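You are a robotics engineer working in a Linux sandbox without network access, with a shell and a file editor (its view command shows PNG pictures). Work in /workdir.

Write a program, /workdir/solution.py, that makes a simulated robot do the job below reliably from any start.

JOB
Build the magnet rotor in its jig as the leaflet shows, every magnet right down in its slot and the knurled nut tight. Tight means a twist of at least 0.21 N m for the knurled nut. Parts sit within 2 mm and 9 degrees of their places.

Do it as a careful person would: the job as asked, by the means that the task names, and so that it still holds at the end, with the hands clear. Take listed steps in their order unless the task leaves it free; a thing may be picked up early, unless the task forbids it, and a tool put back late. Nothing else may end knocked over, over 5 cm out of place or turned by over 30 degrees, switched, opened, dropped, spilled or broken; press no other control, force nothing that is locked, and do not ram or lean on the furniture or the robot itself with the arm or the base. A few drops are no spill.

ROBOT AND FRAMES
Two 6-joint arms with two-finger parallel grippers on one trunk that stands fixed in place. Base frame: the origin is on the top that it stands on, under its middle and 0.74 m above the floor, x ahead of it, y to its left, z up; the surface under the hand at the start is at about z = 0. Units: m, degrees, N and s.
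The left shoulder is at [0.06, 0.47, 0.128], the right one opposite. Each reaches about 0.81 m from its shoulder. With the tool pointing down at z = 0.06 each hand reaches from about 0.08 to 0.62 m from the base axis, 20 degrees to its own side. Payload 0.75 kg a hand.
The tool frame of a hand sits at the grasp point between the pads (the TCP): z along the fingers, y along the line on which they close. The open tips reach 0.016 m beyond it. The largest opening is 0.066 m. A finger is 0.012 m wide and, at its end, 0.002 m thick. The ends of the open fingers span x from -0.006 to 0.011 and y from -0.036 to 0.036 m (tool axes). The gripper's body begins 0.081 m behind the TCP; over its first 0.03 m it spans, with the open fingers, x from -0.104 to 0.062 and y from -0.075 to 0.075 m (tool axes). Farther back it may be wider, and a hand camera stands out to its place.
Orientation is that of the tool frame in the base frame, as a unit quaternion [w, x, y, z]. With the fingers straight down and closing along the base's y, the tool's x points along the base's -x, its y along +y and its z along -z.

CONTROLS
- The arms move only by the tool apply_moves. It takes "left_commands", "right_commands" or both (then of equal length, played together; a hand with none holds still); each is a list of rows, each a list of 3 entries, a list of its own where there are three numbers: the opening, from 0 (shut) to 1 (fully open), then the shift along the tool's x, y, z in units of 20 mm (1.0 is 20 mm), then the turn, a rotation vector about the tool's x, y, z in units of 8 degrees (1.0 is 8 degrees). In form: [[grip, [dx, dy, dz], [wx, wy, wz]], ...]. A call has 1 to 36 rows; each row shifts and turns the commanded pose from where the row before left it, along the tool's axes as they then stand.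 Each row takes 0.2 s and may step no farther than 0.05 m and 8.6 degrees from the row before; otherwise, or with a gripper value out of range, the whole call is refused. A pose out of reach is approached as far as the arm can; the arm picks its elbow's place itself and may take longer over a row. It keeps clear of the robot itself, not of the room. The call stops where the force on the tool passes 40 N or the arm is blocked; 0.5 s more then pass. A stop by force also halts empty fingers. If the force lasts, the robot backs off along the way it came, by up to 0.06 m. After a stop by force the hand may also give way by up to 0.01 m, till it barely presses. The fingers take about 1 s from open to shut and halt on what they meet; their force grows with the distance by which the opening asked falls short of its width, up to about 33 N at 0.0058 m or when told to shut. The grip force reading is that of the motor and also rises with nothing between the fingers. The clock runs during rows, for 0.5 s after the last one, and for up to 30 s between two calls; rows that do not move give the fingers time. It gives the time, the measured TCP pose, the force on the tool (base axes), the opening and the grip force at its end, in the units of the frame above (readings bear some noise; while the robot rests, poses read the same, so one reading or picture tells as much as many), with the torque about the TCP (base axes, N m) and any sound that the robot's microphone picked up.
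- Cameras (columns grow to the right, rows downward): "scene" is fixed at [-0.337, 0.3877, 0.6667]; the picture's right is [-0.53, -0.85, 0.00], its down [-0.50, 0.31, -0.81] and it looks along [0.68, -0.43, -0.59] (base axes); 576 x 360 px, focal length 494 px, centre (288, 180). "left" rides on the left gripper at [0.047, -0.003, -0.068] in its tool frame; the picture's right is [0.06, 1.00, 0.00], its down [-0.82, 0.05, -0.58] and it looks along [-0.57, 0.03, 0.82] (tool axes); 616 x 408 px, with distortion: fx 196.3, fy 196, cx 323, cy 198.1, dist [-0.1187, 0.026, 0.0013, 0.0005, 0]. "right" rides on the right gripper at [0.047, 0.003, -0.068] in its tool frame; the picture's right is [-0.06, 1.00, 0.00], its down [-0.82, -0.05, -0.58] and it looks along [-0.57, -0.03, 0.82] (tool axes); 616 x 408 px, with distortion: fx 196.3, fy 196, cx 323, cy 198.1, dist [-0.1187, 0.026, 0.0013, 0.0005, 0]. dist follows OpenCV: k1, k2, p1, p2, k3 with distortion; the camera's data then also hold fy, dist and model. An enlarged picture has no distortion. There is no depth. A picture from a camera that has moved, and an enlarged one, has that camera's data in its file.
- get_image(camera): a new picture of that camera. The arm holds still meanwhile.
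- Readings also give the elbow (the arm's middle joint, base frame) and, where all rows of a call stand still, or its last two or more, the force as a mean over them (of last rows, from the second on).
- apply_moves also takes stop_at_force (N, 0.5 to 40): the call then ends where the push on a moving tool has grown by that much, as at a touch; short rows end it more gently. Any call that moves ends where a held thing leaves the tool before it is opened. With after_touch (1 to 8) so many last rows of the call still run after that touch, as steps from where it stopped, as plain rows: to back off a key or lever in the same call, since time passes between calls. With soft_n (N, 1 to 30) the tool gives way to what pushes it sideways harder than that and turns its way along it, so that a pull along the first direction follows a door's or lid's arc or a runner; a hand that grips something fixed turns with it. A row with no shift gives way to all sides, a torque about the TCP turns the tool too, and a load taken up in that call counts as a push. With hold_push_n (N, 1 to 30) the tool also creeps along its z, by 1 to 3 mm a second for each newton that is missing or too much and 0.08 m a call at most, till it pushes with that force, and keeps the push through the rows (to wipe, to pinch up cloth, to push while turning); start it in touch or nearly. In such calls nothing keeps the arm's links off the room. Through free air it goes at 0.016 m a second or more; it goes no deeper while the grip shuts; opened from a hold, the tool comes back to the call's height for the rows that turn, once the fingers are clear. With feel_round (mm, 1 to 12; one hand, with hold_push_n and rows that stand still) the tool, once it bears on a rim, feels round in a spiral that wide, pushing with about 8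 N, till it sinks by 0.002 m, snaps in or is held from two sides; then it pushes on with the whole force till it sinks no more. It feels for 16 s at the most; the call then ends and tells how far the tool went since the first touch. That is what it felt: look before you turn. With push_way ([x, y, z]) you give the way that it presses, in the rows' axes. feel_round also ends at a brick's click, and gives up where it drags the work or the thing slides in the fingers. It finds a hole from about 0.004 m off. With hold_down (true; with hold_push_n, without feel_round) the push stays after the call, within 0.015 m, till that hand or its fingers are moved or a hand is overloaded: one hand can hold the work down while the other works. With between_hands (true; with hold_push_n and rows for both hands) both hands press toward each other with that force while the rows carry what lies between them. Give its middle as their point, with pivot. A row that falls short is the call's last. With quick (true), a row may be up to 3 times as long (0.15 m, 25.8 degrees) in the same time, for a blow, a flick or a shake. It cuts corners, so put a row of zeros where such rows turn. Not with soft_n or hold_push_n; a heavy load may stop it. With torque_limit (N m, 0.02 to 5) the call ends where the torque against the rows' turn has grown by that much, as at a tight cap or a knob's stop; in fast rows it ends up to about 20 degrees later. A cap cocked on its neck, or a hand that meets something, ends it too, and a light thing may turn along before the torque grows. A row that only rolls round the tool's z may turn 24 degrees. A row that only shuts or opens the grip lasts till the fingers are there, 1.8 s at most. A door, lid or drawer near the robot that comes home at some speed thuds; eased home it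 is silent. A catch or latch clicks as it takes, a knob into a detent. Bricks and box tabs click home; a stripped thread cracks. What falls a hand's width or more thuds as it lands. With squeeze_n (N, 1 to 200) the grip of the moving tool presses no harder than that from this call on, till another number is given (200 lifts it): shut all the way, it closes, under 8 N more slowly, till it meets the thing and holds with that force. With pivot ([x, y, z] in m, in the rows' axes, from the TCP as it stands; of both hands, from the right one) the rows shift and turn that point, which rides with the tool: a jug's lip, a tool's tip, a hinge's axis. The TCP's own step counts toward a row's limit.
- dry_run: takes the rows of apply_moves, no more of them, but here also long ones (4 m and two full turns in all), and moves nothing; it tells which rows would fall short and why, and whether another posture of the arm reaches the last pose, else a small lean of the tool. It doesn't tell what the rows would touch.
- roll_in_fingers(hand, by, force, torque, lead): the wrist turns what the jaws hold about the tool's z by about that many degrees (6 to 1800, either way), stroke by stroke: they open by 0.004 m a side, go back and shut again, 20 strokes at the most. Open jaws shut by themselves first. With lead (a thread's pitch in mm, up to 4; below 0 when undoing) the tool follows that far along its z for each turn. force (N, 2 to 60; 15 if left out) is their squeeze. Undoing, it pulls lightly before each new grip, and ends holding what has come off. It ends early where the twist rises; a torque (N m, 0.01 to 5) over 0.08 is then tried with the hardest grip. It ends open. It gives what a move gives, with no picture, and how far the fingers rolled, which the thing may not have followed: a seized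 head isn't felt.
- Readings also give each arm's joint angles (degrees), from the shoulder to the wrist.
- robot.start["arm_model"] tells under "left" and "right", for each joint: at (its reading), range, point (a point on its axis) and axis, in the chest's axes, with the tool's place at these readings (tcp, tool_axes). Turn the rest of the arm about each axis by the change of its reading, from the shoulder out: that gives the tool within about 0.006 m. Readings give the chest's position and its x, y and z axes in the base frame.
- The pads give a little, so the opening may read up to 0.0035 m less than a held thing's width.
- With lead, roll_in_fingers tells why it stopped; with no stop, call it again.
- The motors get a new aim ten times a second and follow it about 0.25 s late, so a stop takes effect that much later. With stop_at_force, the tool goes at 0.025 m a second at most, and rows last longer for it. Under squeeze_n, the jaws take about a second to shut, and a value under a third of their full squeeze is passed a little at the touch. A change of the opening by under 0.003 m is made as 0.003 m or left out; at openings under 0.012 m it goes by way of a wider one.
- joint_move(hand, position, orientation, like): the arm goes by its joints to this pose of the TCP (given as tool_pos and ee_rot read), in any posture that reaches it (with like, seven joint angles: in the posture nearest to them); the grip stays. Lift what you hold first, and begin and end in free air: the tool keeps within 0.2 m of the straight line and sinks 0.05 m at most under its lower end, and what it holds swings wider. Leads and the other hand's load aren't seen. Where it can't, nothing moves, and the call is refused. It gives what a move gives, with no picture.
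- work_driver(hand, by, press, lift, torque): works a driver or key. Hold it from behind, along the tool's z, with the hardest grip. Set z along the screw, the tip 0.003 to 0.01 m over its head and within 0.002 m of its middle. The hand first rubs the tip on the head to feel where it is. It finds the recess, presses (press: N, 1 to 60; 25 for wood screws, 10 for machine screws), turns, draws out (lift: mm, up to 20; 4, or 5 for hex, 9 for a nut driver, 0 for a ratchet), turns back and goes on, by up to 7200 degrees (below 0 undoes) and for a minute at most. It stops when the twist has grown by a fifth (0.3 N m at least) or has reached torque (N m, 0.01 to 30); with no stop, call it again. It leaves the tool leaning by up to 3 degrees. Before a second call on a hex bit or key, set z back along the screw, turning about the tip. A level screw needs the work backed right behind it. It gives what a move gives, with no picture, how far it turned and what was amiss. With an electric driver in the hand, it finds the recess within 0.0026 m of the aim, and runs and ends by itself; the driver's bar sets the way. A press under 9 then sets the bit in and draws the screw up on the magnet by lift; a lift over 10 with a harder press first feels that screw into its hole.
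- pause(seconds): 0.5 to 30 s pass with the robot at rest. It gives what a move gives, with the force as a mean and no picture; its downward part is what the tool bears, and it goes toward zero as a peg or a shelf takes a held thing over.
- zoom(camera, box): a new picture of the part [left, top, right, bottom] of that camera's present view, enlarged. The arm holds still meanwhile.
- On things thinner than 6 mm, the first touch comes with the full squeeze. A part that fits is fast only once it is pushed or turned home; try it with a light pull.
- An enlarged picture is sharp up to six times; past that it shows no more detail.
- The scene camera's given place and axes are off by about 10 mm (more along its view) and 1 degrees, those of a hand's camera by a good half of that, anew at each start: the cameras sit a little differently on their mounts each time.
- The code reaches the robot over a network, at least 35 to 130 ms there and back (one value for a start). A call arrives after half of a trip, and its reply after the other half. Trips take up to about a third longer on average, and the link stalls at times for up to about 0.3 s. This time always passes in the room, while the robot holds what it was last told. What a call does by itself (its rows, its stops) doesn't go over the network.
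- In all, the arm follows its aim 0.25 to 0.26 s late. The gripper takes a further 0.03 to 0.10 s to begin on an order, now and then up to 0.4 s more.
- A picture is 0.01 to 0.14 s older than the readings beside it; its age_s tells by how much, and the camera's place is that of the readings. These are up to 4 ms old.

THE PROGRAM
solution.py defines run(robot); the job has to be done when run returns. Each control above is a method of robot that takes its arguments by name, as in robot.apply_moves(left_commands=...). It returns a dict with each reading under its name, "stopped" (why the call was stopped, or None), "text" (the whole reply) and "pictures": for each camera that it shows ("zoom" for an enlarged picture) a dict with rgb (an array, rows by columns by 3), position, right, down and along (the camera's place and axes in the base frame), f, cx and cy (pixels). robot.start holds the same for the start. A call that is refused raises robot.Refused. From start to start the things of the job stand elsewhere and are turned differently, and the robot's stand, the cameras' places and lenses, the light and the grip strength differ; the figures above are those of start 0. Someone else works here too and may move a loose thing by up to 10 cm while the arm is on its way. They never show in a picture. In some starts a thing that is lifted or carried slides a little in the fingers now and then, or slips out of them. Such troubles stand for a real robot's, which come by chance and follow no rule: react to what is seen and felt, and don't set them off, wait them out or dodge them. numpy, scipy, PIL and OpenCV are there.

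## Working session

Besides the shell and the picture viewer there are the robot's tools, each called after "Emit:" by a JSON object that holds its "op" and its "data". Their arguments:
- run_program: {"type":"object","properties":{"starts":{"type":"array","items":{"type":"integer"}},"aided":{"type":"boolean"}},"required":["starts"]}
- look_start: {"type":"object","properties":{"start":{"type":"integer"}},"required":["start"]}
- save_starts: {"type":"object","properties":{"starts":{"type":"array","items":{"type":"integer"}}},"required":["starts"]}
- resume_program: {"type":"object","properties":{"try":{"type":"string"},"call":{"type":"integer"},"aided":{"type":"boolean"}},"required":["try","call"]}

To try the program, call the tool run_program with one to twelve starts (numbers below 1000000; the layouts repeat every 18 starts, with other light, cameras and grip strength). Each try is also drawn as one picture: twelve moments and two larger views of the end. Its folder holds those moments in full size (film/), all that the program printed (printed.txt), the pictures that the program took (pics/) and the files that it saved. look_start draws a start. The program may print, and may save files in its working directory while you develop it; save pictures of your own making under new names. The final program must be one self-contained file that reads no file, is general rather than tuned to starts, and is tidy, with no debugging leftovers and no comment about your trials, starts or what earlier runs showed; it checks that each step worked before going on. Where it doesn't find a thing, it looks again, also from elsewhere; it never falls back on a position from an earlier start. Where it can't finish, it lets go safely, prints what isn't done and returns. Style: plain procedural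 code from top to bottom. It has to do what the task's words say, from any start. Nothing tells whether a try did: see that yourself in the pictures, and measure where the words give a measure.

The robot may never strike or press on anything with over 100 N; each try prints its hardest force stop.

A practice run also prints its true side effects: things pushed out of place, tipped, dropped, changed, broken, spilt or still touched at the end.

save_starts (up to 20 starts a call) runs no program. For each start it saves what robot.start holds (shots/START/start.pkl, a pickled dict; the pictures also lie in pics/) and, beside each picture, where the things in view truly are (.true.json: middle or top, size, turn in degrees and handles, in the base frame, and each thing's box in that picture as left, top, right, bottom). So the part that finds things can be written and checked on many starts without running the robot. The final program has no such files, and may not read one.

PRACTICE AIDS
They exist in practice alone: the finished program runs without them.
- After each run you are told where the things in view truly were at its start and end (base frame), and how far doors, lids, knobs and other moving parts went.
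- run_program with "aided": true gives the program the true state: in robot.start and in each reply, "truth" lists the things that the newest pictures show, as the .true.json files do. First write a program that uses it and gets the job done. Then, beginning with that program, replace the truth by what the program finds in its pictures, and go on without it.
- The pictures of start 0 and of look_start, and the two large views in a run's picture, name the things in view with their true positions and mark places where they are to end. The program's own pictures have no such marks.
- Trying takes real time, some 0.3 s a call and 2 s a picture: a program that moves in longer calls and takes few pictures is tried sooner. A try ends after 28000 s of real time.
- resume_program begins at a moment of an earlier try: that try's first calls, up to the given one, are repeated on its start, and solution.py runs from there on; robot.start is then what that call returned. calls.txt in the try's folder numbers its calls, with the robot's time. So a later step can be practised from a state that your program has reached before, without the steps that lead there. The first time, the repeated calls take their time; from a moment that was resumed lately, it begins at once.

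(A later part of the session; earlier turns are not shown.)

```bash
cd /workdir/runs; sed -n '/the wide magnets cpu/,$p' 037_start1/out.txt | grep -v -e CHECKPOINT -e '^  File' | cut -c1-230 | tr -s ' ' | head -72
```

```text
[227 415s] ===== the wide magnets cpu 38
[227 415s] candidates tray 0.26(263,-217,20 t0) 0.12(239,39,20 t0) 0.11(239,82,20 t0) 0.08(203,-172,20 t0) 0.05(203,-217,20 t0)
[232 448s] confirm tray [263.79 -216.90 19.79] tilt 0 shares 0.80 0.77
[233 455s] plan wide magnet right True cost 11.6 w 18.9 [ 0.20 -25.00 0.91 293.99 -150.41 25.07] [ 19.80 -19.49 89.33 230.98 39.20 60.78]
[244 471s] shut [ 0.65 -0.24 0.35] w 17.8
 core 0.98 0.4,0.3,-0.2,-0.1 core 0.91 0.2,-0.5,-0.1,-0.3
[250 479s] in hand wide magnet 0.82 [ -0.50 -6.56 -0.10 1.59 -0.04 0.30]
 aim -0.1,0.0 28:0.0,-0.6,0.4 22:0.2,0.6,2.3 17:0.3,1.5,5.7
[256 489s] peck BLOCKED
 core 0.92 0.1,0.5,-0.1,-0.1 core 0.92 -0.1,-0.4,-0.2,-0.5
[261 493s] in hand wide magnet 0.88 [ -0.01 -0.53 0.04 -0.09 -0.05 0.02]
 aim -0.9,0.4 aim 0.1,0.3 28:-0.3,-0.5,0.4 22:0.0,0.4,1.7 17:0.1,1.5,4.9
[269 504s] peck BLOCKED
 core 0.92 -0.3,0.4,-0.2,-0.2 core 0.92 -0.4,-0.5,-0.3,-0.5
[274 508s] in hand wide magnet 0.94 [ -0.16 -1.67 0.24 -0.18 -0.01 0.30]
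 aim -0.6,0.3 aim -0.1,0.2 28:-0.3,0.6,-0.1 22:-0.5,1.0,2.1 17:-0.0,1.5,5.3
[282 520s] peck BLOCKED
 core 0.87 1.5,0.5,-0.2,-0.0 core 0.92 1.3,-0.2,-0.6,-0.5
[287 524s] in hand wide magnet 0.92 [ -0.49 -0.66 -0.15 0.06 0.03 -0.30]
 aim -0.4,-0.9 aim 0.7,0.6 aim -0.2,0.1 28:-0.3,0.1,0.9 22:-0.1,1.3,1.8 17:-0.1,1.5,5.3
[297 538s] peck BLOCKED
 core 0.88 -1.1,0.5,-0.3,-0.0 core 0.90 -1.3,-0.3,-0.6,-0.6
[302 542s] in hand wide magnet 1.00 [ 0.93 4.59 -0.22 -1.51 0.05 -0.60]
 aim -0.2,-0.3 28:0.3,1.1,2.1 22:1.2,3.0,7.3
[307 550s] peck BLOCKED
 core 0.93 -1.1,0.5,-0.1,-0.1 core 0.90 -1.3,-0.5,-0.6,-0.6
[312 554s] in hand wide magnet 0.99 [ -0.17 1.26 -0.06 0.10 0.05 -0.07]
 aim -1.4,-0.3 aim -1.2,-0.1 aim -0.6,0.8 28:-0.7,0.1,1.6 22:-0.2,0.6,0.2 15:-0.3,0.4,0.0
[324 570s] peck ok
 core 0.96 -1.1,-0.2,-0.5,-0.7 left face 98 0.50 0.08 0.14 0.07 0.11 0.08 0.10 0.07 core 0.97 -0.8,0.4,-0.0,-0.0 right face 99 0.44 0.02 nan 0.02 0.03 0.04 0.07 0.03
[329 575s] slot 0.46 0 0
[329 575s] plan wide magnet right True cost 11.6 w 18.9 [ 0.20 -25.00 0.91 294.70 -194.40 25.07] [ 0.20 -25.00 0.89 246.05 52.17 60.78]
[340 591s] shut [ -0.83 0.63 1.42] w 17.8
 core 0.93 -0.9,-0.1,-0.6,0.2 core 0.90 -1.1,-0.5,-0.7,-0.5
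[346 598s] in hand wide magnet 0.99 [ 0.47 0.12 0.51 -0.65 -0.01 0.47]
 aim 0.3,-1.1 aim 1.0,-0.7 aim -0.6,0.2 28:-1.2,0.4,1.6 22:0.3,1.5,6.5
[357 613s] peck BLOCKED
 core 0.91 0.2,-0.2,-0.4,-0.3 core 0.91 0.0,-0.7,-0.4,-0.4
[362 617s] in hand wide magnet 1.00 [ 0.65 0.60 -0.29 -0.05 -0.07 -0.13]
 aim -1.6,1.7 aim -2.2,-0.1 aim 0.7,-0.8 28:-0.1,1.4,1.5 22:-0.0,1.4,7.0
[373 633s] peck BLOCKED
 core 0.96 0.6,-0.0,-0.2,-0.1 core 0.91 0.5,-0.6,-0.4,-0.4
[378 636s] in hand wide magnet 0.99 [ -0.11 0.17 0.01 0.00 0.01 -0.03]
 aim -0.2,0.0 28:0.3,-0.0,0.7 22:-0.8,0.1,0.8 15:-0.7,0.1,1.4
[384 645s] peck ok
 core 0.97 1.7,-0.2,-0.4,-0.7 left face 99 0.46 0.45 0.12 0.06 0.09 0.06 0.06 0.05 core 0.91 1.9,-0.1,-0.6,0.2 right face 93 0.50 nan 0.05 0.05 0.05 0.07 0.04 0.04
[389 650s] slot 0.45 0 0
[389 650s] plan wide magnet right True cost 11.6 w 18.9 [ 0.20 -25.00 0.91 295.41 -238.40 25.07] [ 19.80 -19.49 89.33 230.54 67.20 60.78]
[400 666s] shut [ -0.94 0.59 0.59] w 17.8
 core 0.98 1.9,0.3,-0.2,-0.1 core 0.94 1.7,-0.4,-0.4,-0.5
[406 674s] in hand wide magnet 0.98 [ 0.09 -0.13 -0.36 0.14 -0.04 -0.46]
 aim -0.4,1.1 aim -0.3,-1.0 aim 0.1,-0.4 28:-0.0,-0.2,-0.6 22:-0.2,-0.3,0.3 17:0.0,-0.1,-0.4 15:0.0,-0.1,-0.2
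[417 689s] peck ok
 core 0.96 1.8,-0.3,-0.4,-0.8 left face 85 0.47 0.46 0.47 0.06 0.12 0.06 0.07 0.05 core 0.98 2.1,0.6,0.1,-0.4 right face 104 0.43 0.43 0.50 0.02 0.04 0.03 0.03 0.03
[422 693s] slot 0.47 0 0
[422 693s] plan wide magnet right True cost 6.7 w 4.8 [ 15.85 -15.60 89.92 294.84 -281.38 24.97] [ 15.85 -15.60 89.90 216.77 52.73 60.68]
MISHAP the wide magnet isn't where it was
[434 717s] confirm wide magnet [298.70 -266.12 4.71] tilt 92 shares 0.76 0.13
[471 776s] candidates wide magnet 0.42(163,185,19 t0) 0.37(190,82,19 t0) 0.33(290,-107,19 t0) 0.31(293,-192,19 t0) 0.30(-25,478,19 t0)
[475 800s] confirm wide magnet [182.71 159.19 9.84] tilt 79 shares 0.80 0.48
[479 808s] confirm wide magnet [199.56 92.82 4.10] tilt 91 shares 0.56 0.48
[481 819s] turning place 37.10368400227255 [ -0.00 -0.00 -150.00 120.00 -80.00 0.00]
[481 819s] plan wide magnet left False cost 49.0 w 18.9 [-25.60 27.96 88.14 199.42 100.14 4.39] [-70.32 -18.84 -135.09 120.19 -79.98 22.32]
 [call 491 apply_moves stopped: stopped in row 5 (left hand): the force on the tool passed its limit at 40 N (the readings are from after the stop); the commanded pose is now the measured one]
MISHAP the fingers didn't get round the wide magnet
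[499 856s] confirm wide magnet [201.11 93.36 0.36] tilt 76 shares 0.62 0.60
[501 871s] turning place 37.10368400227255 [ -0.00 -0.00 -150.00 120.00 -80.00 0.00]
Traceback (most recent call last):
```

```bash
cd /workdir/dev; ls; ls s; wc -l s/*
```

```text
an2.py
an6.py
an6b.py
an7.py
an8.py
base0.py
dbg.py
e.py
exp1.py
exp10.py
exp11.py
exp12.py
exp13.py
exp14.py
exp15.py
exp16.py
exp17.py
exp18.py
exp2.py
exp3.py
exp4.py
exp5.py
exp6.py
exp7.py
exp8.py
exp9.py
expb.py
expc.py
kin0.py
lib.py
main.py
md.py
meas1.py
meas2.py
meas3.py
meas4.py
meas5.py
mk.sh
ml.py
o1.txt
o2.txt
od.py
pl.py
rep.py
rs.sh
s
t1.py
t10.py
t11.py
t2.py
t3.py
t4.py
t5.py
t6.py
t7.py
t8.py
t9.py
vis0.py
x.py
a_geom.py
b_arm.py
c_move.py
d_shapes.py
e_vision.py
f_calib.py
g_find.py
h_handle.py
i_steps.py
   98 s/a_geom.py
  133 s/b_arm.py
   91 s/c_move.py
  163 s/d_shapes.py
  182 s/e_vision.py
  132 s/f_calib.py
  231 s/g_find.py
  189 s/h_handle.py
  271 s/i_steps.py
 1490 total
```

```bash
cd /workdir/dev; cat s/a_geom.py s/b_arm.py s/c_move.py
```

```text
"""Build the magnet rotor in its jig.

Lengths are in mm and angles in degrees, except for joint angles (radians).
Poses are 4 x 4 matrices. The hand cameras measure every part by fitting its
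edges; the arms' readings are corrected by a calibration made on the jig.
"""
import cv2
import numpy as np
from numpy.linalg import inv, norm
from scipy.optimize import least_squares
from scipy.spatial import ConvexHull
from scipy.spatial.transform import Rotation

STATE = {}
ARMS = {}


class Mishap(Exception):
    """Something went amiss that a new attempt may mend."""


class Unfinished(Exception):
    """The job can't go on."""


# ---------------------------------------------------------------- geometry

def pose(turn=None, place=(0, 0, 0)):
    T = np.eye(4)
    if turn is not None:
        T[:3, :3] = turn
    T[:3, 3] = place
    return T


def rot(vector):
    return cv2.Rodrigues(np.array(vector, float))[0]


def rotvec(R):
    return Rotation.from_matrix(R[:3, :3]).as_rotvec()


def rx(angle):
    return pose(rot([np.radians(angle), 0, 0]))


def ry(angle):
    return pose(rot([0, np.radians(angle), 0]))


def rz(angle):
    return pose(rot([0, 0, np.radians(angle)]))


def at(x=0, y=0, z=0):
    return pose(None, (x, y, z))


def twist(x):
    return pose(rot(x[:3]), x[3:6])


def apply(T, points):
    return np.asarray(points, float) @ T[:3, :3].T + T[:3, 3]


def unit(v):
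    return np.asarray(v, float) / (norm(v) + 1e-12)


def angle_between(a, b):
    return float(np.degrees(np.arccos(np.clip(unit(a) @ unit(b), -1, 1))))


def turn_size(A, B):
    return np.degrees(norm(rotvec(inv(A) @ B)))


def nearest_turn(R):
    u, _, v = np.linalg.svd(np.array(R, float))
    return u @ v


def turn_onto(a, b):
    """The smallest turn that takes direction a to direction b."""
    return pose(rot(unit(np.cross(a, b)) * np.radians(angle_between(a, b))))


def between(A, B, share):
    R = A[:3, :3] @ rot(rotvec(inv(A) @ B) * share)
    return pose(R, A[:3, 3] + share * (B[:3, 3] - A[:3, 3]))


def heading(T):
    return np.degrees(np.arctan2(T[1, 0], T[0, 0]))


# ---------------------------------------------------------------- the arms

JOINTS = [0, 1, 3, 4, 5, 6]
DOWN = ry(180)
TIP = np.array([3.5, 0, 15.5])
FRICTION = np.radians([0.1, 1.0, 0.3, 0.04, 0.15, 0.24])


def quaternion_pose(place, quaternion):
    w, x, y, z = quaternion
    return pose(Rotation.from_quat([x, y, z, w]).as_matrix(), 1000 * np.array(place))


def picture_pose(picture):
    axes = np.array([picture["right"], picture["down"], picture["along"]]).T
    return pose(nearest_turn(axes), 1000 * np.array(picture["position"]))


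def forward(arm, q):
    """The tool pose that the motors read at joint angles q, and its Jacobian."""
    T, axes, points = arm["chest"], [], []
    for point, axis, change in zip(arm["points"], arm["axes"], q - arm["zero"]):
        axes.append(T[:3, :3] @ axis)
        points.append(apply(T, point))
        R = rot(axis * change)
        T = T @ pose(R, point - R @ point)
    T = T @ arm["tool"]
    return T, np.vstack([np.transpose(axes), np.cross(axes, T[:3, 3] - np.array(points)).T])


def pose_error(goal, T):
    return np.r_[rotvec(goal[:3, :3] @ T[:3, :3].T), goal[:3, 3] - T[:3, 3]]


def inverse(arm, goal, q):
    """Joint angles near q for a read pose, or None where it is out of reach."""
    weight = np.array([200, 200, 200, 1, 1, 1.0])
    for _ in range(25):
        T, J = forward(arm, q)
        error, J = pose_error(goal, T) * weight, J * weight[:, None]
        if norm(error) < 0.005:
            return q
        step = np.linalg.solve(J.T @ J + np.eye(6), J.T @ error)
        q = q + step / max(1, abs(step).max() / 0.5)
    return None


def note(reply):
    """Take over the readings of a reply."""
    STATE["reply"] = reply
    for hand, arm in ARMS.items():
        arm["read"] = quaternion_pose(reply[hand + "_tool_pos"], reply[hand + "_ee_rot"])
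        q = np.radians(reply[hand + "_joint angles"])[JOINTS]
        T, J = forward(arm, q)
        weight = np.array([1000, 1000, 1000, 20, 20, 20.0])
        J = J * weight[:, None]
        error = pose_error(arm["read"], T) * weight
        arm["q"] = q + np.linalg.solve(J.T @ J + 1000 ** 2 * np.eye(6), J.T @ error)
        arm["width"] = 1000 * reply[hand + "_gripper_width"]
    return reply


def set_up(robot):
    start = robot.start
    STATE.update({"robot": robot, "built": [], "surveys": 0, "failed grips": []})
    for hand in ("left", "right"):
        model, picture = start["arm_model"][hand], start["pictures"][hand]
        read = quaternion_pose(start[hand + "_tool_pos"], start[hand + "_ee_rot"])
        ARMS[hand] = dict(
            hand=hand,
            chest=pose(nearest_turn(np.transpose(start["chest axes"])),
                       1000 * np.array(start["chest position"])),
            points=1000 * np.array(model["point"])[JOINTS],
            axes=[unit(model["axis"][j]) for j in JOINTS],
            zero=np.radians(model["at"])[JOINTS],
            limits=np.radians(model["range"])[JOINTS],
            tool=pose(nearest_turn(np.transpose(model["tool_axes"])), 1000 * np.array(model["tcp"])),
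            lens={key: picture[key] for key in ("f", "fy", "cx", "cy", "dist")},
            size=picture["rgb"].shape[1::-1],
            base=np.eye(4), offsets=np.zeros(6), lead=np.array([FRICTION, -FRICTION]),
            command=read, grip=1.0, load=0.0, halted=False, held=0)
    note(start)
    for hand, arm in ARMS.items():
        arm["read_mount"] = inv(forward(arm, arm["q"])[0]) @ picture_pose(start["pictures"][hand])
        arm["mount"] = at(*-TIP) @ arm["read_mount"]


def rows_through(arm, commands):
    """Rows that lead through read poses, rounded as the robot rounds them."""
    rows, T = [], arm["command"]
    for goal in commands:
        first, step = T, inv(T) @ goal
        count = int(max(1, np.ceil(norm(step[:3, 3]) / 40), np.ceil(turn_size(T, goal) / 8.2)))
        for i in range(count):
            step = inv(T) @ between(first, goal, (i + 1) / count)
            shift = np.round(step[:3, 3], 1)
            turn = np.round(np.degrees(rotvec(step)) / 0.04) * 0.04
            T = T @ pose(rot(np.radians(turn)), shift)
            rows.append(([float(arm["grip"]), (shift / 20).tolist(), (turn / 8).tolist()], T))
    return rows


def halt(arm):
    """After a stop the robot's own aim is where the arm stands."""
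    arm["command"], arm["halted"] = forward(arm, arm["q"] + sag(arm, arm["q"]))[0], True
    return False


def send(arm, commands, **options):
    """Play read poses; False if the robot stopped on the way."""
    rows = rows_through(arm, commands)
    for i in range(0, len(rows), 36):
        part = rows[i:i + 36]
        reply = note(STATE["robot"].apply_moves(
            **{arm["hand"] + "_commands": [row for row, _ in part]}, **options))
        arm["command"] = part[-1][1]
        if reply["stopped"]:
            halt(arm)
        if arm["width"] < arm["held"] - 3.8:
            arm["held"] = arm["load"] = 0
            raise Mishap("the part left the fingers")
        if reply["stopped"]:
            return False
    return True


def joint_move(arm, T):
    x, y, z, w = Rotation.from_matrix(T[:3, :3]).as_quat()
    note(STATE["robot"].joint_move(hand=arm["hand"], position=(T[:3, 3] / 1000).tolist(),
                                   orientation=[w, x, y, z]))
    arm["command"], arm["halted"] = T, False




def tip_pose(arm, q=None):
    """Where the fingertips truly are, by the calibration; z runs along the fingers."""
    return arm["base"] @ forward(arm, (arm["q"] if q is None else q) + arm["offsets"])[0] @ at(*TIP)


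def joints_for(arm, T, near=None):
    """Joint readings that put the fingertips at the true pose T, or None."""
    goal = inv(arm["base"]) @ T @ at(*-TIP)
    shoulder, wrist = apply(arm["chest"], arm["points"][1]), apply(goal, [0, 0, -200])
    if norm(wrist - shoulder) > 604:
        return None
    if near is None:
        q = np.radians([0, 10, 80, 0, 85, 0])
        q[0] = arm["axes"][0][2] * np.arctan2(*(wrist - shoulder)[1::-1])
        rolled = [q + [0, 0, 0, 0, 0, roll] for roll in np.arange(-3, 3.1, 1.0)]
        q = inverse(arm, goal, min(rolled, key=lambda q: turn_size(forward(arm, q)[0], goal)))
    else:
        q = inverse(arm, goal, near + arm["offsets"])
    if q is None:
        return None
    q = q - arm["offsets"]
    if near is None:
        q[5] = (q[5] + np.pi) % (2 * np.pi) - np.pi
    low = np.maximum(arm["limits"][:, 0] + 0.06, np.radians([-170, -70, 26, -100, 12, -180]))
    high = np.minimum(arm["limits"][:, 1] - 0.06, np.radians([170, 90, 155, 100, 130, 180]))
    return q if (low < q).all() and (q < high).all() else None


def sag(arm, q):
    """By how much the joints' aims must lead to bear the arm's weight."""
    lever = forward(arm, q)[1][5]
    return np.radians([0, 0.0026, 0.001, 0, 0, 0]) * lever * (1 + 0.9 * arm["load"])


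def play(arm, path, still=1, learn=0.0, **options):
    """Follow joint readings, leading each joint against its weight and friction."""
    start, (up, down), commands = arm["q"], arm["lead"], []
    for q in path:
        way = np.clip((q - start) / 0.002, -1, 1)
        commands.append(forward(arm, q + sag(arm, q) + (up + down) / 2 + way * (up - down) / 2)[0])
    done = send(arm, commands + commands[-1:] * still, **options)
    if done and (norm(tip_pose(arm, q)[:3, 3] - tip_pose(arm)[:3, 3]) > 25 or abs(q - arm["q"]).max() > 0.15):
        return halt(arm)
    for joint in np.flatnonzero(done & (abs(q - start) > 0.004)):
        arm["lead"][int(way[joint] < 0), joint] += learn * np.clip(q[joint] - arm["q"][joint], -0.008, 0.008)
    return done


def straight_path(arm, T, step):
    first, q, path = tip_pose(arm), arm["q"], []
    count = int(max(norm(T[:3, 3] - first[:3, 3]) / step, turn_size(first, T) / 7)) + 1
    for i in range(count):
        q = joints_for(arm, between(first, T, (i + 1) / count), q)
        if q is None:
            return None
        path.append(q)
    return path


def move(arm, T, step=20, still=1, **options):
    """Go straight to the true pose T; False if that is out of reach or blocked."""
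    path = straight_path(arm, T, step)
    return path is not None and play(arm, path, still, **options)


def swing(arm, T, still=1):
    """Take the fingertips straight to T through free air, turning the hand as the joints allow."""
    last, first, here = joints_for(arm, T), arm["q"], tip_pose(arm)
    if last is None:
        return False
    count, path = int(max(norm(T[:3, 3] - here[:3, 3]) / 25, abs(last - first).max() / 0.11)) + 2, []
    for share in np.arange(1, count + 1) / count:
        share = (share + (1 - np.cos(np.pi * share)) / 2) / 2
        q = first + (last - first) * share
        on_line = joints_for(arm, pose(tip_pose(arm, q)[:3, :3], between(here, T, share)[:3, 3]), q)
        path.append(q if on_line is None else on_line)
    return play(arm, path, still)


def approach(arm, T, distances, way=(0, 0, 1)):
    """Come up to T in stages through free air, learning at each by how much the joints fall short."""
    return all(move(arm, at(*np.multiply(way, distance)) @ T, step=4 + distance / 3, still=2, learn=0.5)
               for distance in distances)


def set_grip(arm, width, **options):
    arm["grip"] = float(np.clip(width / 66, 0, 1))
    return send(arm, [arm["command"]], **options)
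```

```bash
cd /workdir/dev; cat s/d_shapes.py s/e_vision.py
```

```text
# ---------------------------------------------------------------- shapes
# An edge is a row of a point and a direction; a solid is rows of bounding planes.

def ring(radius, z, count=40):
    a = (np.arange(count) + 0.5) * 2 * np.pi / count
    c, s = np.cos(a), np.sin(a)
    return np.c_[radius * c, radius * s, 0 * a + z, -s, c, 0 * a]


def line(p, q, count=10):
    p, q = np.array(p, float), np.array(q, float)
    shares = np.linspace(0.1, 0.9, count)[:, None]
    return np.c_[p + shares * (q - p), np.tile(unit(q - p), (count, 1))]


def placed(T, edges):
    return np.c_[apply(T, edges[:, :3]), edges[:, 3:] @ T[:3, :3].T]


def rectangle(x, y, length, width, z, count=6):
    corners = [(x + a * length / 2, y + b * width / 2, z) for a, b in ((1, -1), (1, 1), (-1, 1), (-1, -1))]
    return np.vstack([line(corners[i - 1], corners[i], count) for i in range(4)])


def double_d(radius, flats, z):
    arcs, x = ring(radius, z, 36), np.sqrt(radius ** 2 - flats ** 2 / 4)
    lines = [line((x, y, z), (-x, y, z), 8) for y in (flats / 2, -flats / 2)]
    return np.vstack([arcs[abs(arcs[:, 1]) < 0.45 * flats]] + lines)


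def flanks(radius, low, high, eye, count=10, flats=1e3):
    """The two lines that bound an upright cylinder as seen from the eye."""
    towards = np.arctan2(eye[1], eye[0])
    spread = np.arccos(min(1, radius / norm(eye[:2])))
    lines = []
    for a in (towards - spread, towards + spread):
        y = np.clip(radius * np.sin(a), -flats / 2, flats / 2)
        x = np.sign(np.cos(a)) * np.sqrt(radius ** 2 - y ** 2)
        lines.append(line((x, y, low), (x, y, high), count))
    return np.vstack(lines)


def outline(corners, eye, step=1.0):
    """The edges that bound a convex body as seen from the eye."""
    rays = (corners - eye) @ turn_onto([0, 0, 1], corners.mean(0) - eye)[:3, :3]
    hull = corners[cv2.convexHull(np.float32(1000 * rays[:, :2] / rays[:, 2:]), returnPoints=False)[:, 0]]
    return np.vstack([line(p, q, int(norm(p - q) / step))
                      for p, q in zip(hull, np.roll(hull, 1, 0)) if norm(p - q) > 2 * step])


def drum(radius, low, high, flats=None):
    around = ring(1, 0, 24)
    planes = [np.c_[around[:, :3], np.full(24, 0.99 * radius)], [[0, 0, 1, high], [0, 0, -1, -low]]]
    return np.vstack(planes + ([[[0, 1, 0, flats / 2], [0, -1, 0, flats / 2]]] if flats else []))


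def solid(corners):
    return np.unique(np.round(ConvexHull(corners).equations * [1, 1, 1, -1], 5), axis=0)


def corners_of(xs, ys, zs):
    return np.array([(x, y, z) for x in xs for y in ys for z in zs], float)


def moved(T, solids):
    return [np.c_[s[:, :3] @ T[:3, :3].T, s[:, 3] + s[:, :3] @ T[:3, :3].T @ T[:3, 3]] for s in solids]


def hidden(points, eye, solids):
    """Which points lie behind or within one of the solids."""
    behind = np.zeros(len(points), bool)
    for planes in solids:
        slope = (eye - points) @ planes[:, :3].T + 1e-9
        meet = (planes[:, 3] - 0.06 - points @ planes[:, :3].T) / slope
        behind |= np.where(slope < 0, meet, 0).max(1).clip(0) < np.where(slope > 0, meet, 1).min(1).clip(max=1)
    return behind


def jig_edges(eye):
    return np.vstack([ring(21, 28, 80), double_d(7.16, 9.2, 28), rectangle(0, 0, 110, 80, 6.3, 20),
                      rectangle(0, -32, 62.1, 9.2, 8.3, 10)])


def shaft_edges(eye):
    return np.vstack([double_d(7.03, 9.1, 0), flanks(7.03, 0, 20, eye, 10, 9.1), ring(11, 20), ring(11, 26.55),
                      flanks(11, 20, 26.5, eye, 4), flanks(6.9, 28, 64, eye, 16, 10.67),
                      double_d(6.9, 10.67, 64.2), flanks(4.97, 66, 82, eye), ring(3.77, 84, 24)])


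def plate_edges(eye):
    rim = np.vstack([ring(29, 0.4, 64), ring(29, 3.6, 64)])
    near = rim[:, :2] @ eye[:2] > 29 ** 2
    return np.vstack([rim[near == ((rim[:, 2] < 2) == (eye[2] > 2))], ring(7.25, 3.3 if eye[2] > 2 else 0.7, 24)])


def core_edges(eye):
    slots = np.vstack([rectangle(14, 0, 5.35, 19.35, 0, 4), rectangle(22.5, 0, 5.35, 13.35, 0, 4)])
    face = np.vstack([placed(rz(a), slots) for a in (0, 90, 180, 270)] + [double_d(7.1, 10.85, 0)])
    return np.vstack([placed(at(z=30 * (eye[2] > 15)), face), ring(29, 0, 64), ring(29, 30, 64),
                      flanks(29, 0, 30, eye)])


def nut_edges(eye):
    return np.vstack([ring(14.8, 6.6, 60), ring(14.8, 15.4, 60), ring(9.9, 0.4), flanks(14.9, 7, 15, eye, 6),
                      flanks(10, 0.5, 6, eye, 4), ring(5.3, 16 * (eye[2] > 8), 30)])


def magnet_shape(name, width):
    corners = np.vstack([corners_of((-x, x), (-y, y), (15 - z, 15 + z)) for x, y, z in
                         np.array([width / 2, 2.47, 14.88]) - 0.9 * (1 - np.eye(3))])
    return dict(name=name, width=width, height=30, radius=20, edges=lambda eye: outline(corners, eye, 0.8),
                solids=[solid(corners)], period=180, two_ended=True, colour="dark",
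                inside=corners_of((-3, 0, 3), [0], (17, 21, 25)), rests=[(0, 19)], fallen=[(90, 2.4), (90, 17)],
                sight=50, grip_height=24, grips=[(yaw, (4.8, width)[yaw % 180 > 0], 0) for yaw in range(0, 360, 90)])


def finger_shape(width):
    """The fingers in the frame of their tips, at this opening."""
    y = width / 2 - 0.05
    upper, lower, outer = np.array([[5.05, y, 0], [-5.05, y, 0], [5.05, y + 1.6, 0]])
    edges = np.vstack([line(upper, lower, 24), line(lower, lower + 22 * np.array([-0.345, 0.1, -1]), 30),
                       line(outer, outer + 12 * np.array([0.21, 0.46, -1]), 30), line(upper, outer, 3)])
    wedge = np.vstack([corners_of((-5.4, 5.4), (y - 0.3, y + 2), [0.3]),
                       corners_of((-27, 18), (y + 5.7, y + 31), [-60])])
    both = np.vstack([edges, edges * [1, -1, 1, 1, -1, 1]])
    return dict(edges=lambda eye: both, solids=[], wedges=[solid(wedge), solid(wedge * [1, -1, 1])])


def tray_edges(eye):
    edges = np.vstack([placed(T, shape["edges"](apply(inv(T), eye))[::2]) for shape, T in TRAY_SLOTS])
    return edges[edges[:, 2] > 15]


def round_grips(width):
    return [(yaw, width, 0) for yaw in range(0, 360, 15)]


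# A part's frame lies in the middle of its lower end as it is built in. rests and fallen list how it may lie,
# as a tilt and the height of its middle. A grip is a turn about its axis, the width there and a cost.
JIG = dict(name="jig", height=28, radius=70, edges=jig_edges, solids=[drum(21, 8, 28)])
SHAFT = dict(name="shaft", height=84, radius=46, edges=shaft_edges,
             solids=[drum(7.03, 0, 20, 9.1), drum(11, 20, 26.55), drum(6.9, 26, 64.2, 10.67), drum(4.7, 64, 83)],
             period=180, two_ended=False, colour="other", inside=np.vstack([ring(3, 83, 6), ring(8, 26, 6)])[:, :3],
             rests=[(0, 42)], fallen=[(96, 9.4)], sight=22, grip_height=45,
             grips=[(yaw, (10.7, 13.8)[yaw % 180 > 0], 4 * (yaw % 180 > 0)) for yaw in range(0, 360, 30)])
PLATE = dict(name="plate", height=4, radius=31, edges=plate_edges, solids=[],
             period=0, two_ended=True, colour="brass", inside=ring(20, 2, 12)[:, :3],
             rests=[(0, 18), (0, 2)], fallen=[(15, 10), (30, 16)], grip_height=2, grips=round_grips(58))
CORE = dict(name="core", height=30, radius=34, edges=core_edges, solids=[drum(29, 0, 30)],
            period=180, two_ended=True, colour="other", inside=ring(24, 30, 12)[:, :3],
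            rests=[(0, 15)], fallen=[(90, 29)],
            grip_height=22, grips=round_grips(58))
NUT = dict(name="nut", height=16, radius=18, edges=nut_edges, solids=[drum(14.7, 6.6, 15.4), drum(9.9, 0.4, 7)],
           period=0, two_ended=False, colour="dark", inside=ring(11.5, 11, 12)[:, :3],
           rests=[(0, 8), (180, 8), (90, 15), (25, 11), (45, 12), (155, 13)], fallen=[(65, 13), (130, 16)],
           grip_height=11, grips=round_grips(29.6))
WIDE = magnet_shape("wide magnet", 18.9)
NARROW = magnet_shape("narrow magnet", 12.9)
TRAY_SLOTS = [(shape, at(x, y, 4)) for shape, y in ((WIDE, 30), (NARROW, -30)) for x in (-66, -22, 22, 66)]
TRAY = dict(name="tray", height=40, radius=90, edges=tray_edges, solids=[], period=360, colour="dark",
            inside=np.array([apply(T, [0, 0, 24]) for _, T in TRAY_SLOTS]), rests=[(0, 20)], fallen=[])


# ---------------------------------------------------------------- measuring in pictures

def view_of(picture, camera):
    rgb = picture["rgb"]
    image = cv2.GaussianBlur(16 * np.sqrt(np.float32(rgb) + 4), (0, 0), 0.8)
    return dict(rgb=rgb, image=image, f=picture["f"], middle=np.array([picture["cx"], picture["cy"]]) - 0.5,
                camera=camera, covers=[])


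def zoom(arm, box):
    """An enlarged part of a hand camera's picture, with the camera's true pose."""
    picture = STATE["robot"].zoom(camera=arm["hand"], box=[int(n) for n in box])["pictures"]["zoom"]
    view = view_of(picture, tip_pose(arm) @ arm["mount"])
    view.update(q=arm["q"], covers=moved(tip_pose(arm), finger_shape(arm["width"])["wedges"]))
    return view


def look(arm, point, radius):
    """An enlarged picture of what lies round a point."""
    lens, size = arm["lens"], np.array(arm["size"])
    ball = np.vstack([placed(turn, ring(radius, 0, 12))[:, :3] for turn in (rx(0), rx(90), ry(90))])
    ball += apply(inv(tip_pose(arm) @ arm["mount"]), point)
    ball[:, 2] = np.maximum(ball[:, 2], 0.55 * norm(ball[:, :2], axis=1) + 1)
    matrix = np.array([[lens["f"], 0, lens["cx"]], [0, lens["fy"], lens["cy"]], [0, 0, 1]])
    pixels = cv2.projectPoints(ball, np.zeros(3), np.zeros(3), matrix, np.array(lens["dist"], float))[0][:, 0]
    low = np.clip(pixels.min(0), 0, size - 40)
    return zoom(arm, np.r_[low, np.clip(pixels.max(0), low + 40, size)])


def look_at(arm, shape, T, margin=6):
    return look(arm, middle_of(shape, T), shape["radius"] + margin)


def middle_of(shape, T):
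    return apply(T, [0, 0, shape["height"] / 2])


def project(view, T, edges):
    """The pixels of edge points and the edges' normals in the picture."""
    edges = placed(inv(view["camera"]) @ T, edges)
    rays = edges[:, :2] / np.maximum(edges[:, 2:3], 1)
    along = edges[:, 3:5] - rays * edges[:, 5:]
    along /= norm(along, axis=1)[:, None] + 1e-12
    return rays * view["f"] + view["middle"], np.c_[along[:, 1], -along[:, 0]]


def pixels_of(view, points):
    rays = apply(inv(view["camera"]), points)
    return rays[:, :2] / np.maximum(rays[:, 2:], 1) * view["f"] + view["middle"]


def in_picture(view, pixels):
    return ((pixels > 3) & (pixels < np.array(view["rgb"].shape[1::-1]) - 4)).all(1)


def in_sight(view, points):
    return in_picture(view, pixels_of(view, points)) & ~hidden(points, view["camera"][:3, 3], view["covers"])


def seen_edges(view, shape, T):
    eye = apply(inv(T), view["camera"][:3, 3])
    edges = shape["edges"](eye)
    return edges[~hidden(edges[:, :3], eye, shape["solids"] + moved(inv(T), view["covers"]))]


def nearest_edges(view, pixels, normals, reach):
    """How far along each normal the picture shows an edge, and whether it shows one."""
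    steps = np.arange(-reach - 1, reach + 1.01, 0.5)
    profile = 0
    for aside in (-1.5, 0, 1.5):
        grid = np.float32((pixels + aside * normals[:, ::-1] * [1, -1])[:, None] + steps[:, None] * normals[:, None])
        profile += cv2.remap(view["image"], grid, None, cv2.INTER_LINEAR, borderMode=cv2.BORDER_REPLICATE) / 3
    slope, steps = norm(profile[:, 2:] - profile[:, :-2], axis=2), steps[2:-2]
    before, here, after = slope[:, :-2], slope[:, 1:-1], slope[:, 2:]
    merit = np.where((here >= before) & (here > after), here * np.exp(-(steps / reach) ** 2), 0)
    best = np.arange(len(pixels)), merit.argmax(1)
    bend = np.minimum(before[best] - 2 * here[best] + after[best], -1e-6)
    offsets = steps[best[1]] + np.clip(0.25 * (before[best] - after[best]) / bend, -0.5, 0.5)
    return offsets, (merit[best] > 0) & (here[best] > 2.5)


def fit(views, shape, T, spread, expected=None, frame=None, reaches=(10, 7, 5, 3, 2, 2)):
    """Move a shape from T onto its edges; gives the pose and the share of edges that match.

    spread tells how far it may lie from the expected pose: three turns, then three shifts,
    in the axes of frame or else in its own.
    """
    expected = T if expected is None else expected
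    own = np.eye(4) if frame is None else inv(frame) @ expected
    change = np.kron(np.eye(2), own[:3, :3])
    change[3:, :3] = np.cross(own[:3, 3], own[:3, :3].T).T
    stiffness = change.T @ np.diag(1 / np.r_[np.radians(spread[:3]), spread[3:]] ** 2) @ change
    sizes = np.array([view["f"] / apply(inv(view["camera"]), T[:3, 3])[2] for view in views])
    for reach in reaches:
        rows, misses, count = [np.zeros((0, 6))], [np.zeros(0)], 0
        for view, scale in zip(views, sizes.min() / sizes):
            edges = seen_edges(view, shape, T)
            pixels, normals = project(view, T, edges)
            inside = in_picture(view, pixels)
            if inside.any():
                offsets, found = nearest_edges(view, pixels[inside], normals[inside], reach)
                points, normals = edges[inside][found, :3], normals[inside][found]
                local = inv(view["camera"]) @ T
                rays = apply(local, points)
                pull = np.c_[normals, -(normals * rays[:, :2]).sum(1) / rays[:, 2]] * view["f"] / rays[:, 2:]
                pull = pull @ local[:3, :3]
                rows.append(scale * np.c_[np.cross(points, pull), pull])
                misses.append(scale * offsets[found])
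                count += inside.sum()
        J, misses, x = np.vstack(rows), np.concatenate(misses), np.zeros(6)
        away = inv(expected) @ T
        away = np.r_[rotvec(away), away[:3, 3]]
        for _ in range(6):
            weights = 1 / (1 + ((misses - J @ x) / max(0.6, reach / 4)) ** 2)
            x = np.linalg.solve(J.T @ (J * weights[:, None]) + stiffness, J.T @ (weights * misses) - stiffness @ away)
        T = T @ twist(x)
    return T, (abs(misses - J @ x) < 1).sum() / max(count, 30)


def edge_maps(view, shrink):
    """For eight directions, how clearly each pixel of the shrunken picture lies on such an edge."""
    if shrink not in view:
        small = cv2.resize(view["image"], None, fx=1 / shrink, fy=1 / shrink, interpolation=cv2.INTER_AREA)
        small = cv2.GaussianBlur(small, (0, 0), 0.8)
        gx, gy = cv2.Sobel(small, -1, 1, 0), cv2.Sobel(small, -1, 0, 1)
        slopes = np.array([norm(gx * np.float32(np.cos(a)) + gy * np.float32(np.sin(a)), axis=2)
                           for a in np.arange(8) * np.pi / 8])
        view[shrink] = (slopes - np.roll(slopes, 4, 0)) / (slopes.max(0) + 25)
    return view[shrink]


def match(view, shape, T, reach, shrink):
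    """The score of a shape's edges for each shift of up to reach pixels of the shrunken picture."""
    pixels, normals = project(view, T, seen_edges(view, shape, T))
    count = len(seen_edges(dict(view, covers=[]), shape, T))
    maps, total = edge_maps(view, shrink), np.zeros((2 * reach + 1, 2 * reach + 1), np.float32)
    directions = np.int32(np.round(np.arctan2(normals[:, 1], normals[:, 0]) * 8 / np.pi)) % 8
    corners = np.int32(np.round(np.clip((pixels + 0.5) / shrink - 0.5, -1e4, 1e4))) - reach
    for (x, y), direction in zip(corners.tolist(), directions.tolist()):
        part = maps[direction, max(y, 0):max(y + 2 * reach + 1, 0), max(x, 0):max(x + 2 * reach + 1, 0)]
        total[max(-y, 0):max(-y, 0) + part.shape[0], max(-x, 0):max(-x, 0) + part.shape[1]] += part
    return total / max(len(pixels), 0.6 * count, 20)


def snap(view, shape, poses, reach, level=False, shrink=3):
    """The best of some poses, shifted by up to reach across the line of sight (or level), and its score."""
    best, camera = (poses[0], -1), view["camera"]
    for T in poses:
        middle = apply(T, [0, 0, shape.get("height", 0) / 2])
        ray = apply(inv(camera), middle)
        if ray[2] < 20:
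            continue
        pixels = int(reach * view["f"] / ray[2] / shrink) + 1
        scores = match(view, shape, T, pixels, shrink)
        row, column = np.unravel_index(scores.argmax(), scores.shape)
        if scores[row, column] > best[1]:
            way = camera[:3, :3] @ (ray + np.array([column - pixels, row - pixels, 0]) * shrink * ray[2] / view["f"])
            if level and way[2] < -1:
                way = way * (middle[2] - camera[2, 3]) / way[2]
            best = at(*(camera[:3, 3] + way - middle)) @ T, scores[row, column]
    return best


def search(views, shape, poses, shifts, shrink=3):
    """The pose and shift that match several pictures best, and the score."""
    best = poses[0], -1
    for T in poses:
        middle, total = middle_of(shape, T)[None], 0
        for view in views:
            steps = np.int32(np.round((pixels_of(view, middle + shifts) - pixels_of(view, middle)) / shrink))
            reach = int(abs(steps).max())
            total += match(view, shape, T, reach, shrink)[steps[:, 1] + reach, steps[:, 0] + reach] / len(views)
        if total.max() > best[1]:
            best = at(*shifts[total.argmax()]) @ T, total.max()
    return best


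def at_depths(view, T, shares):
    """A pose at several distances along its line of sight."""
    return [at(*(T[:3, 3] - view["camera"][:3, 3]) * share) @ T for share in shares]
```

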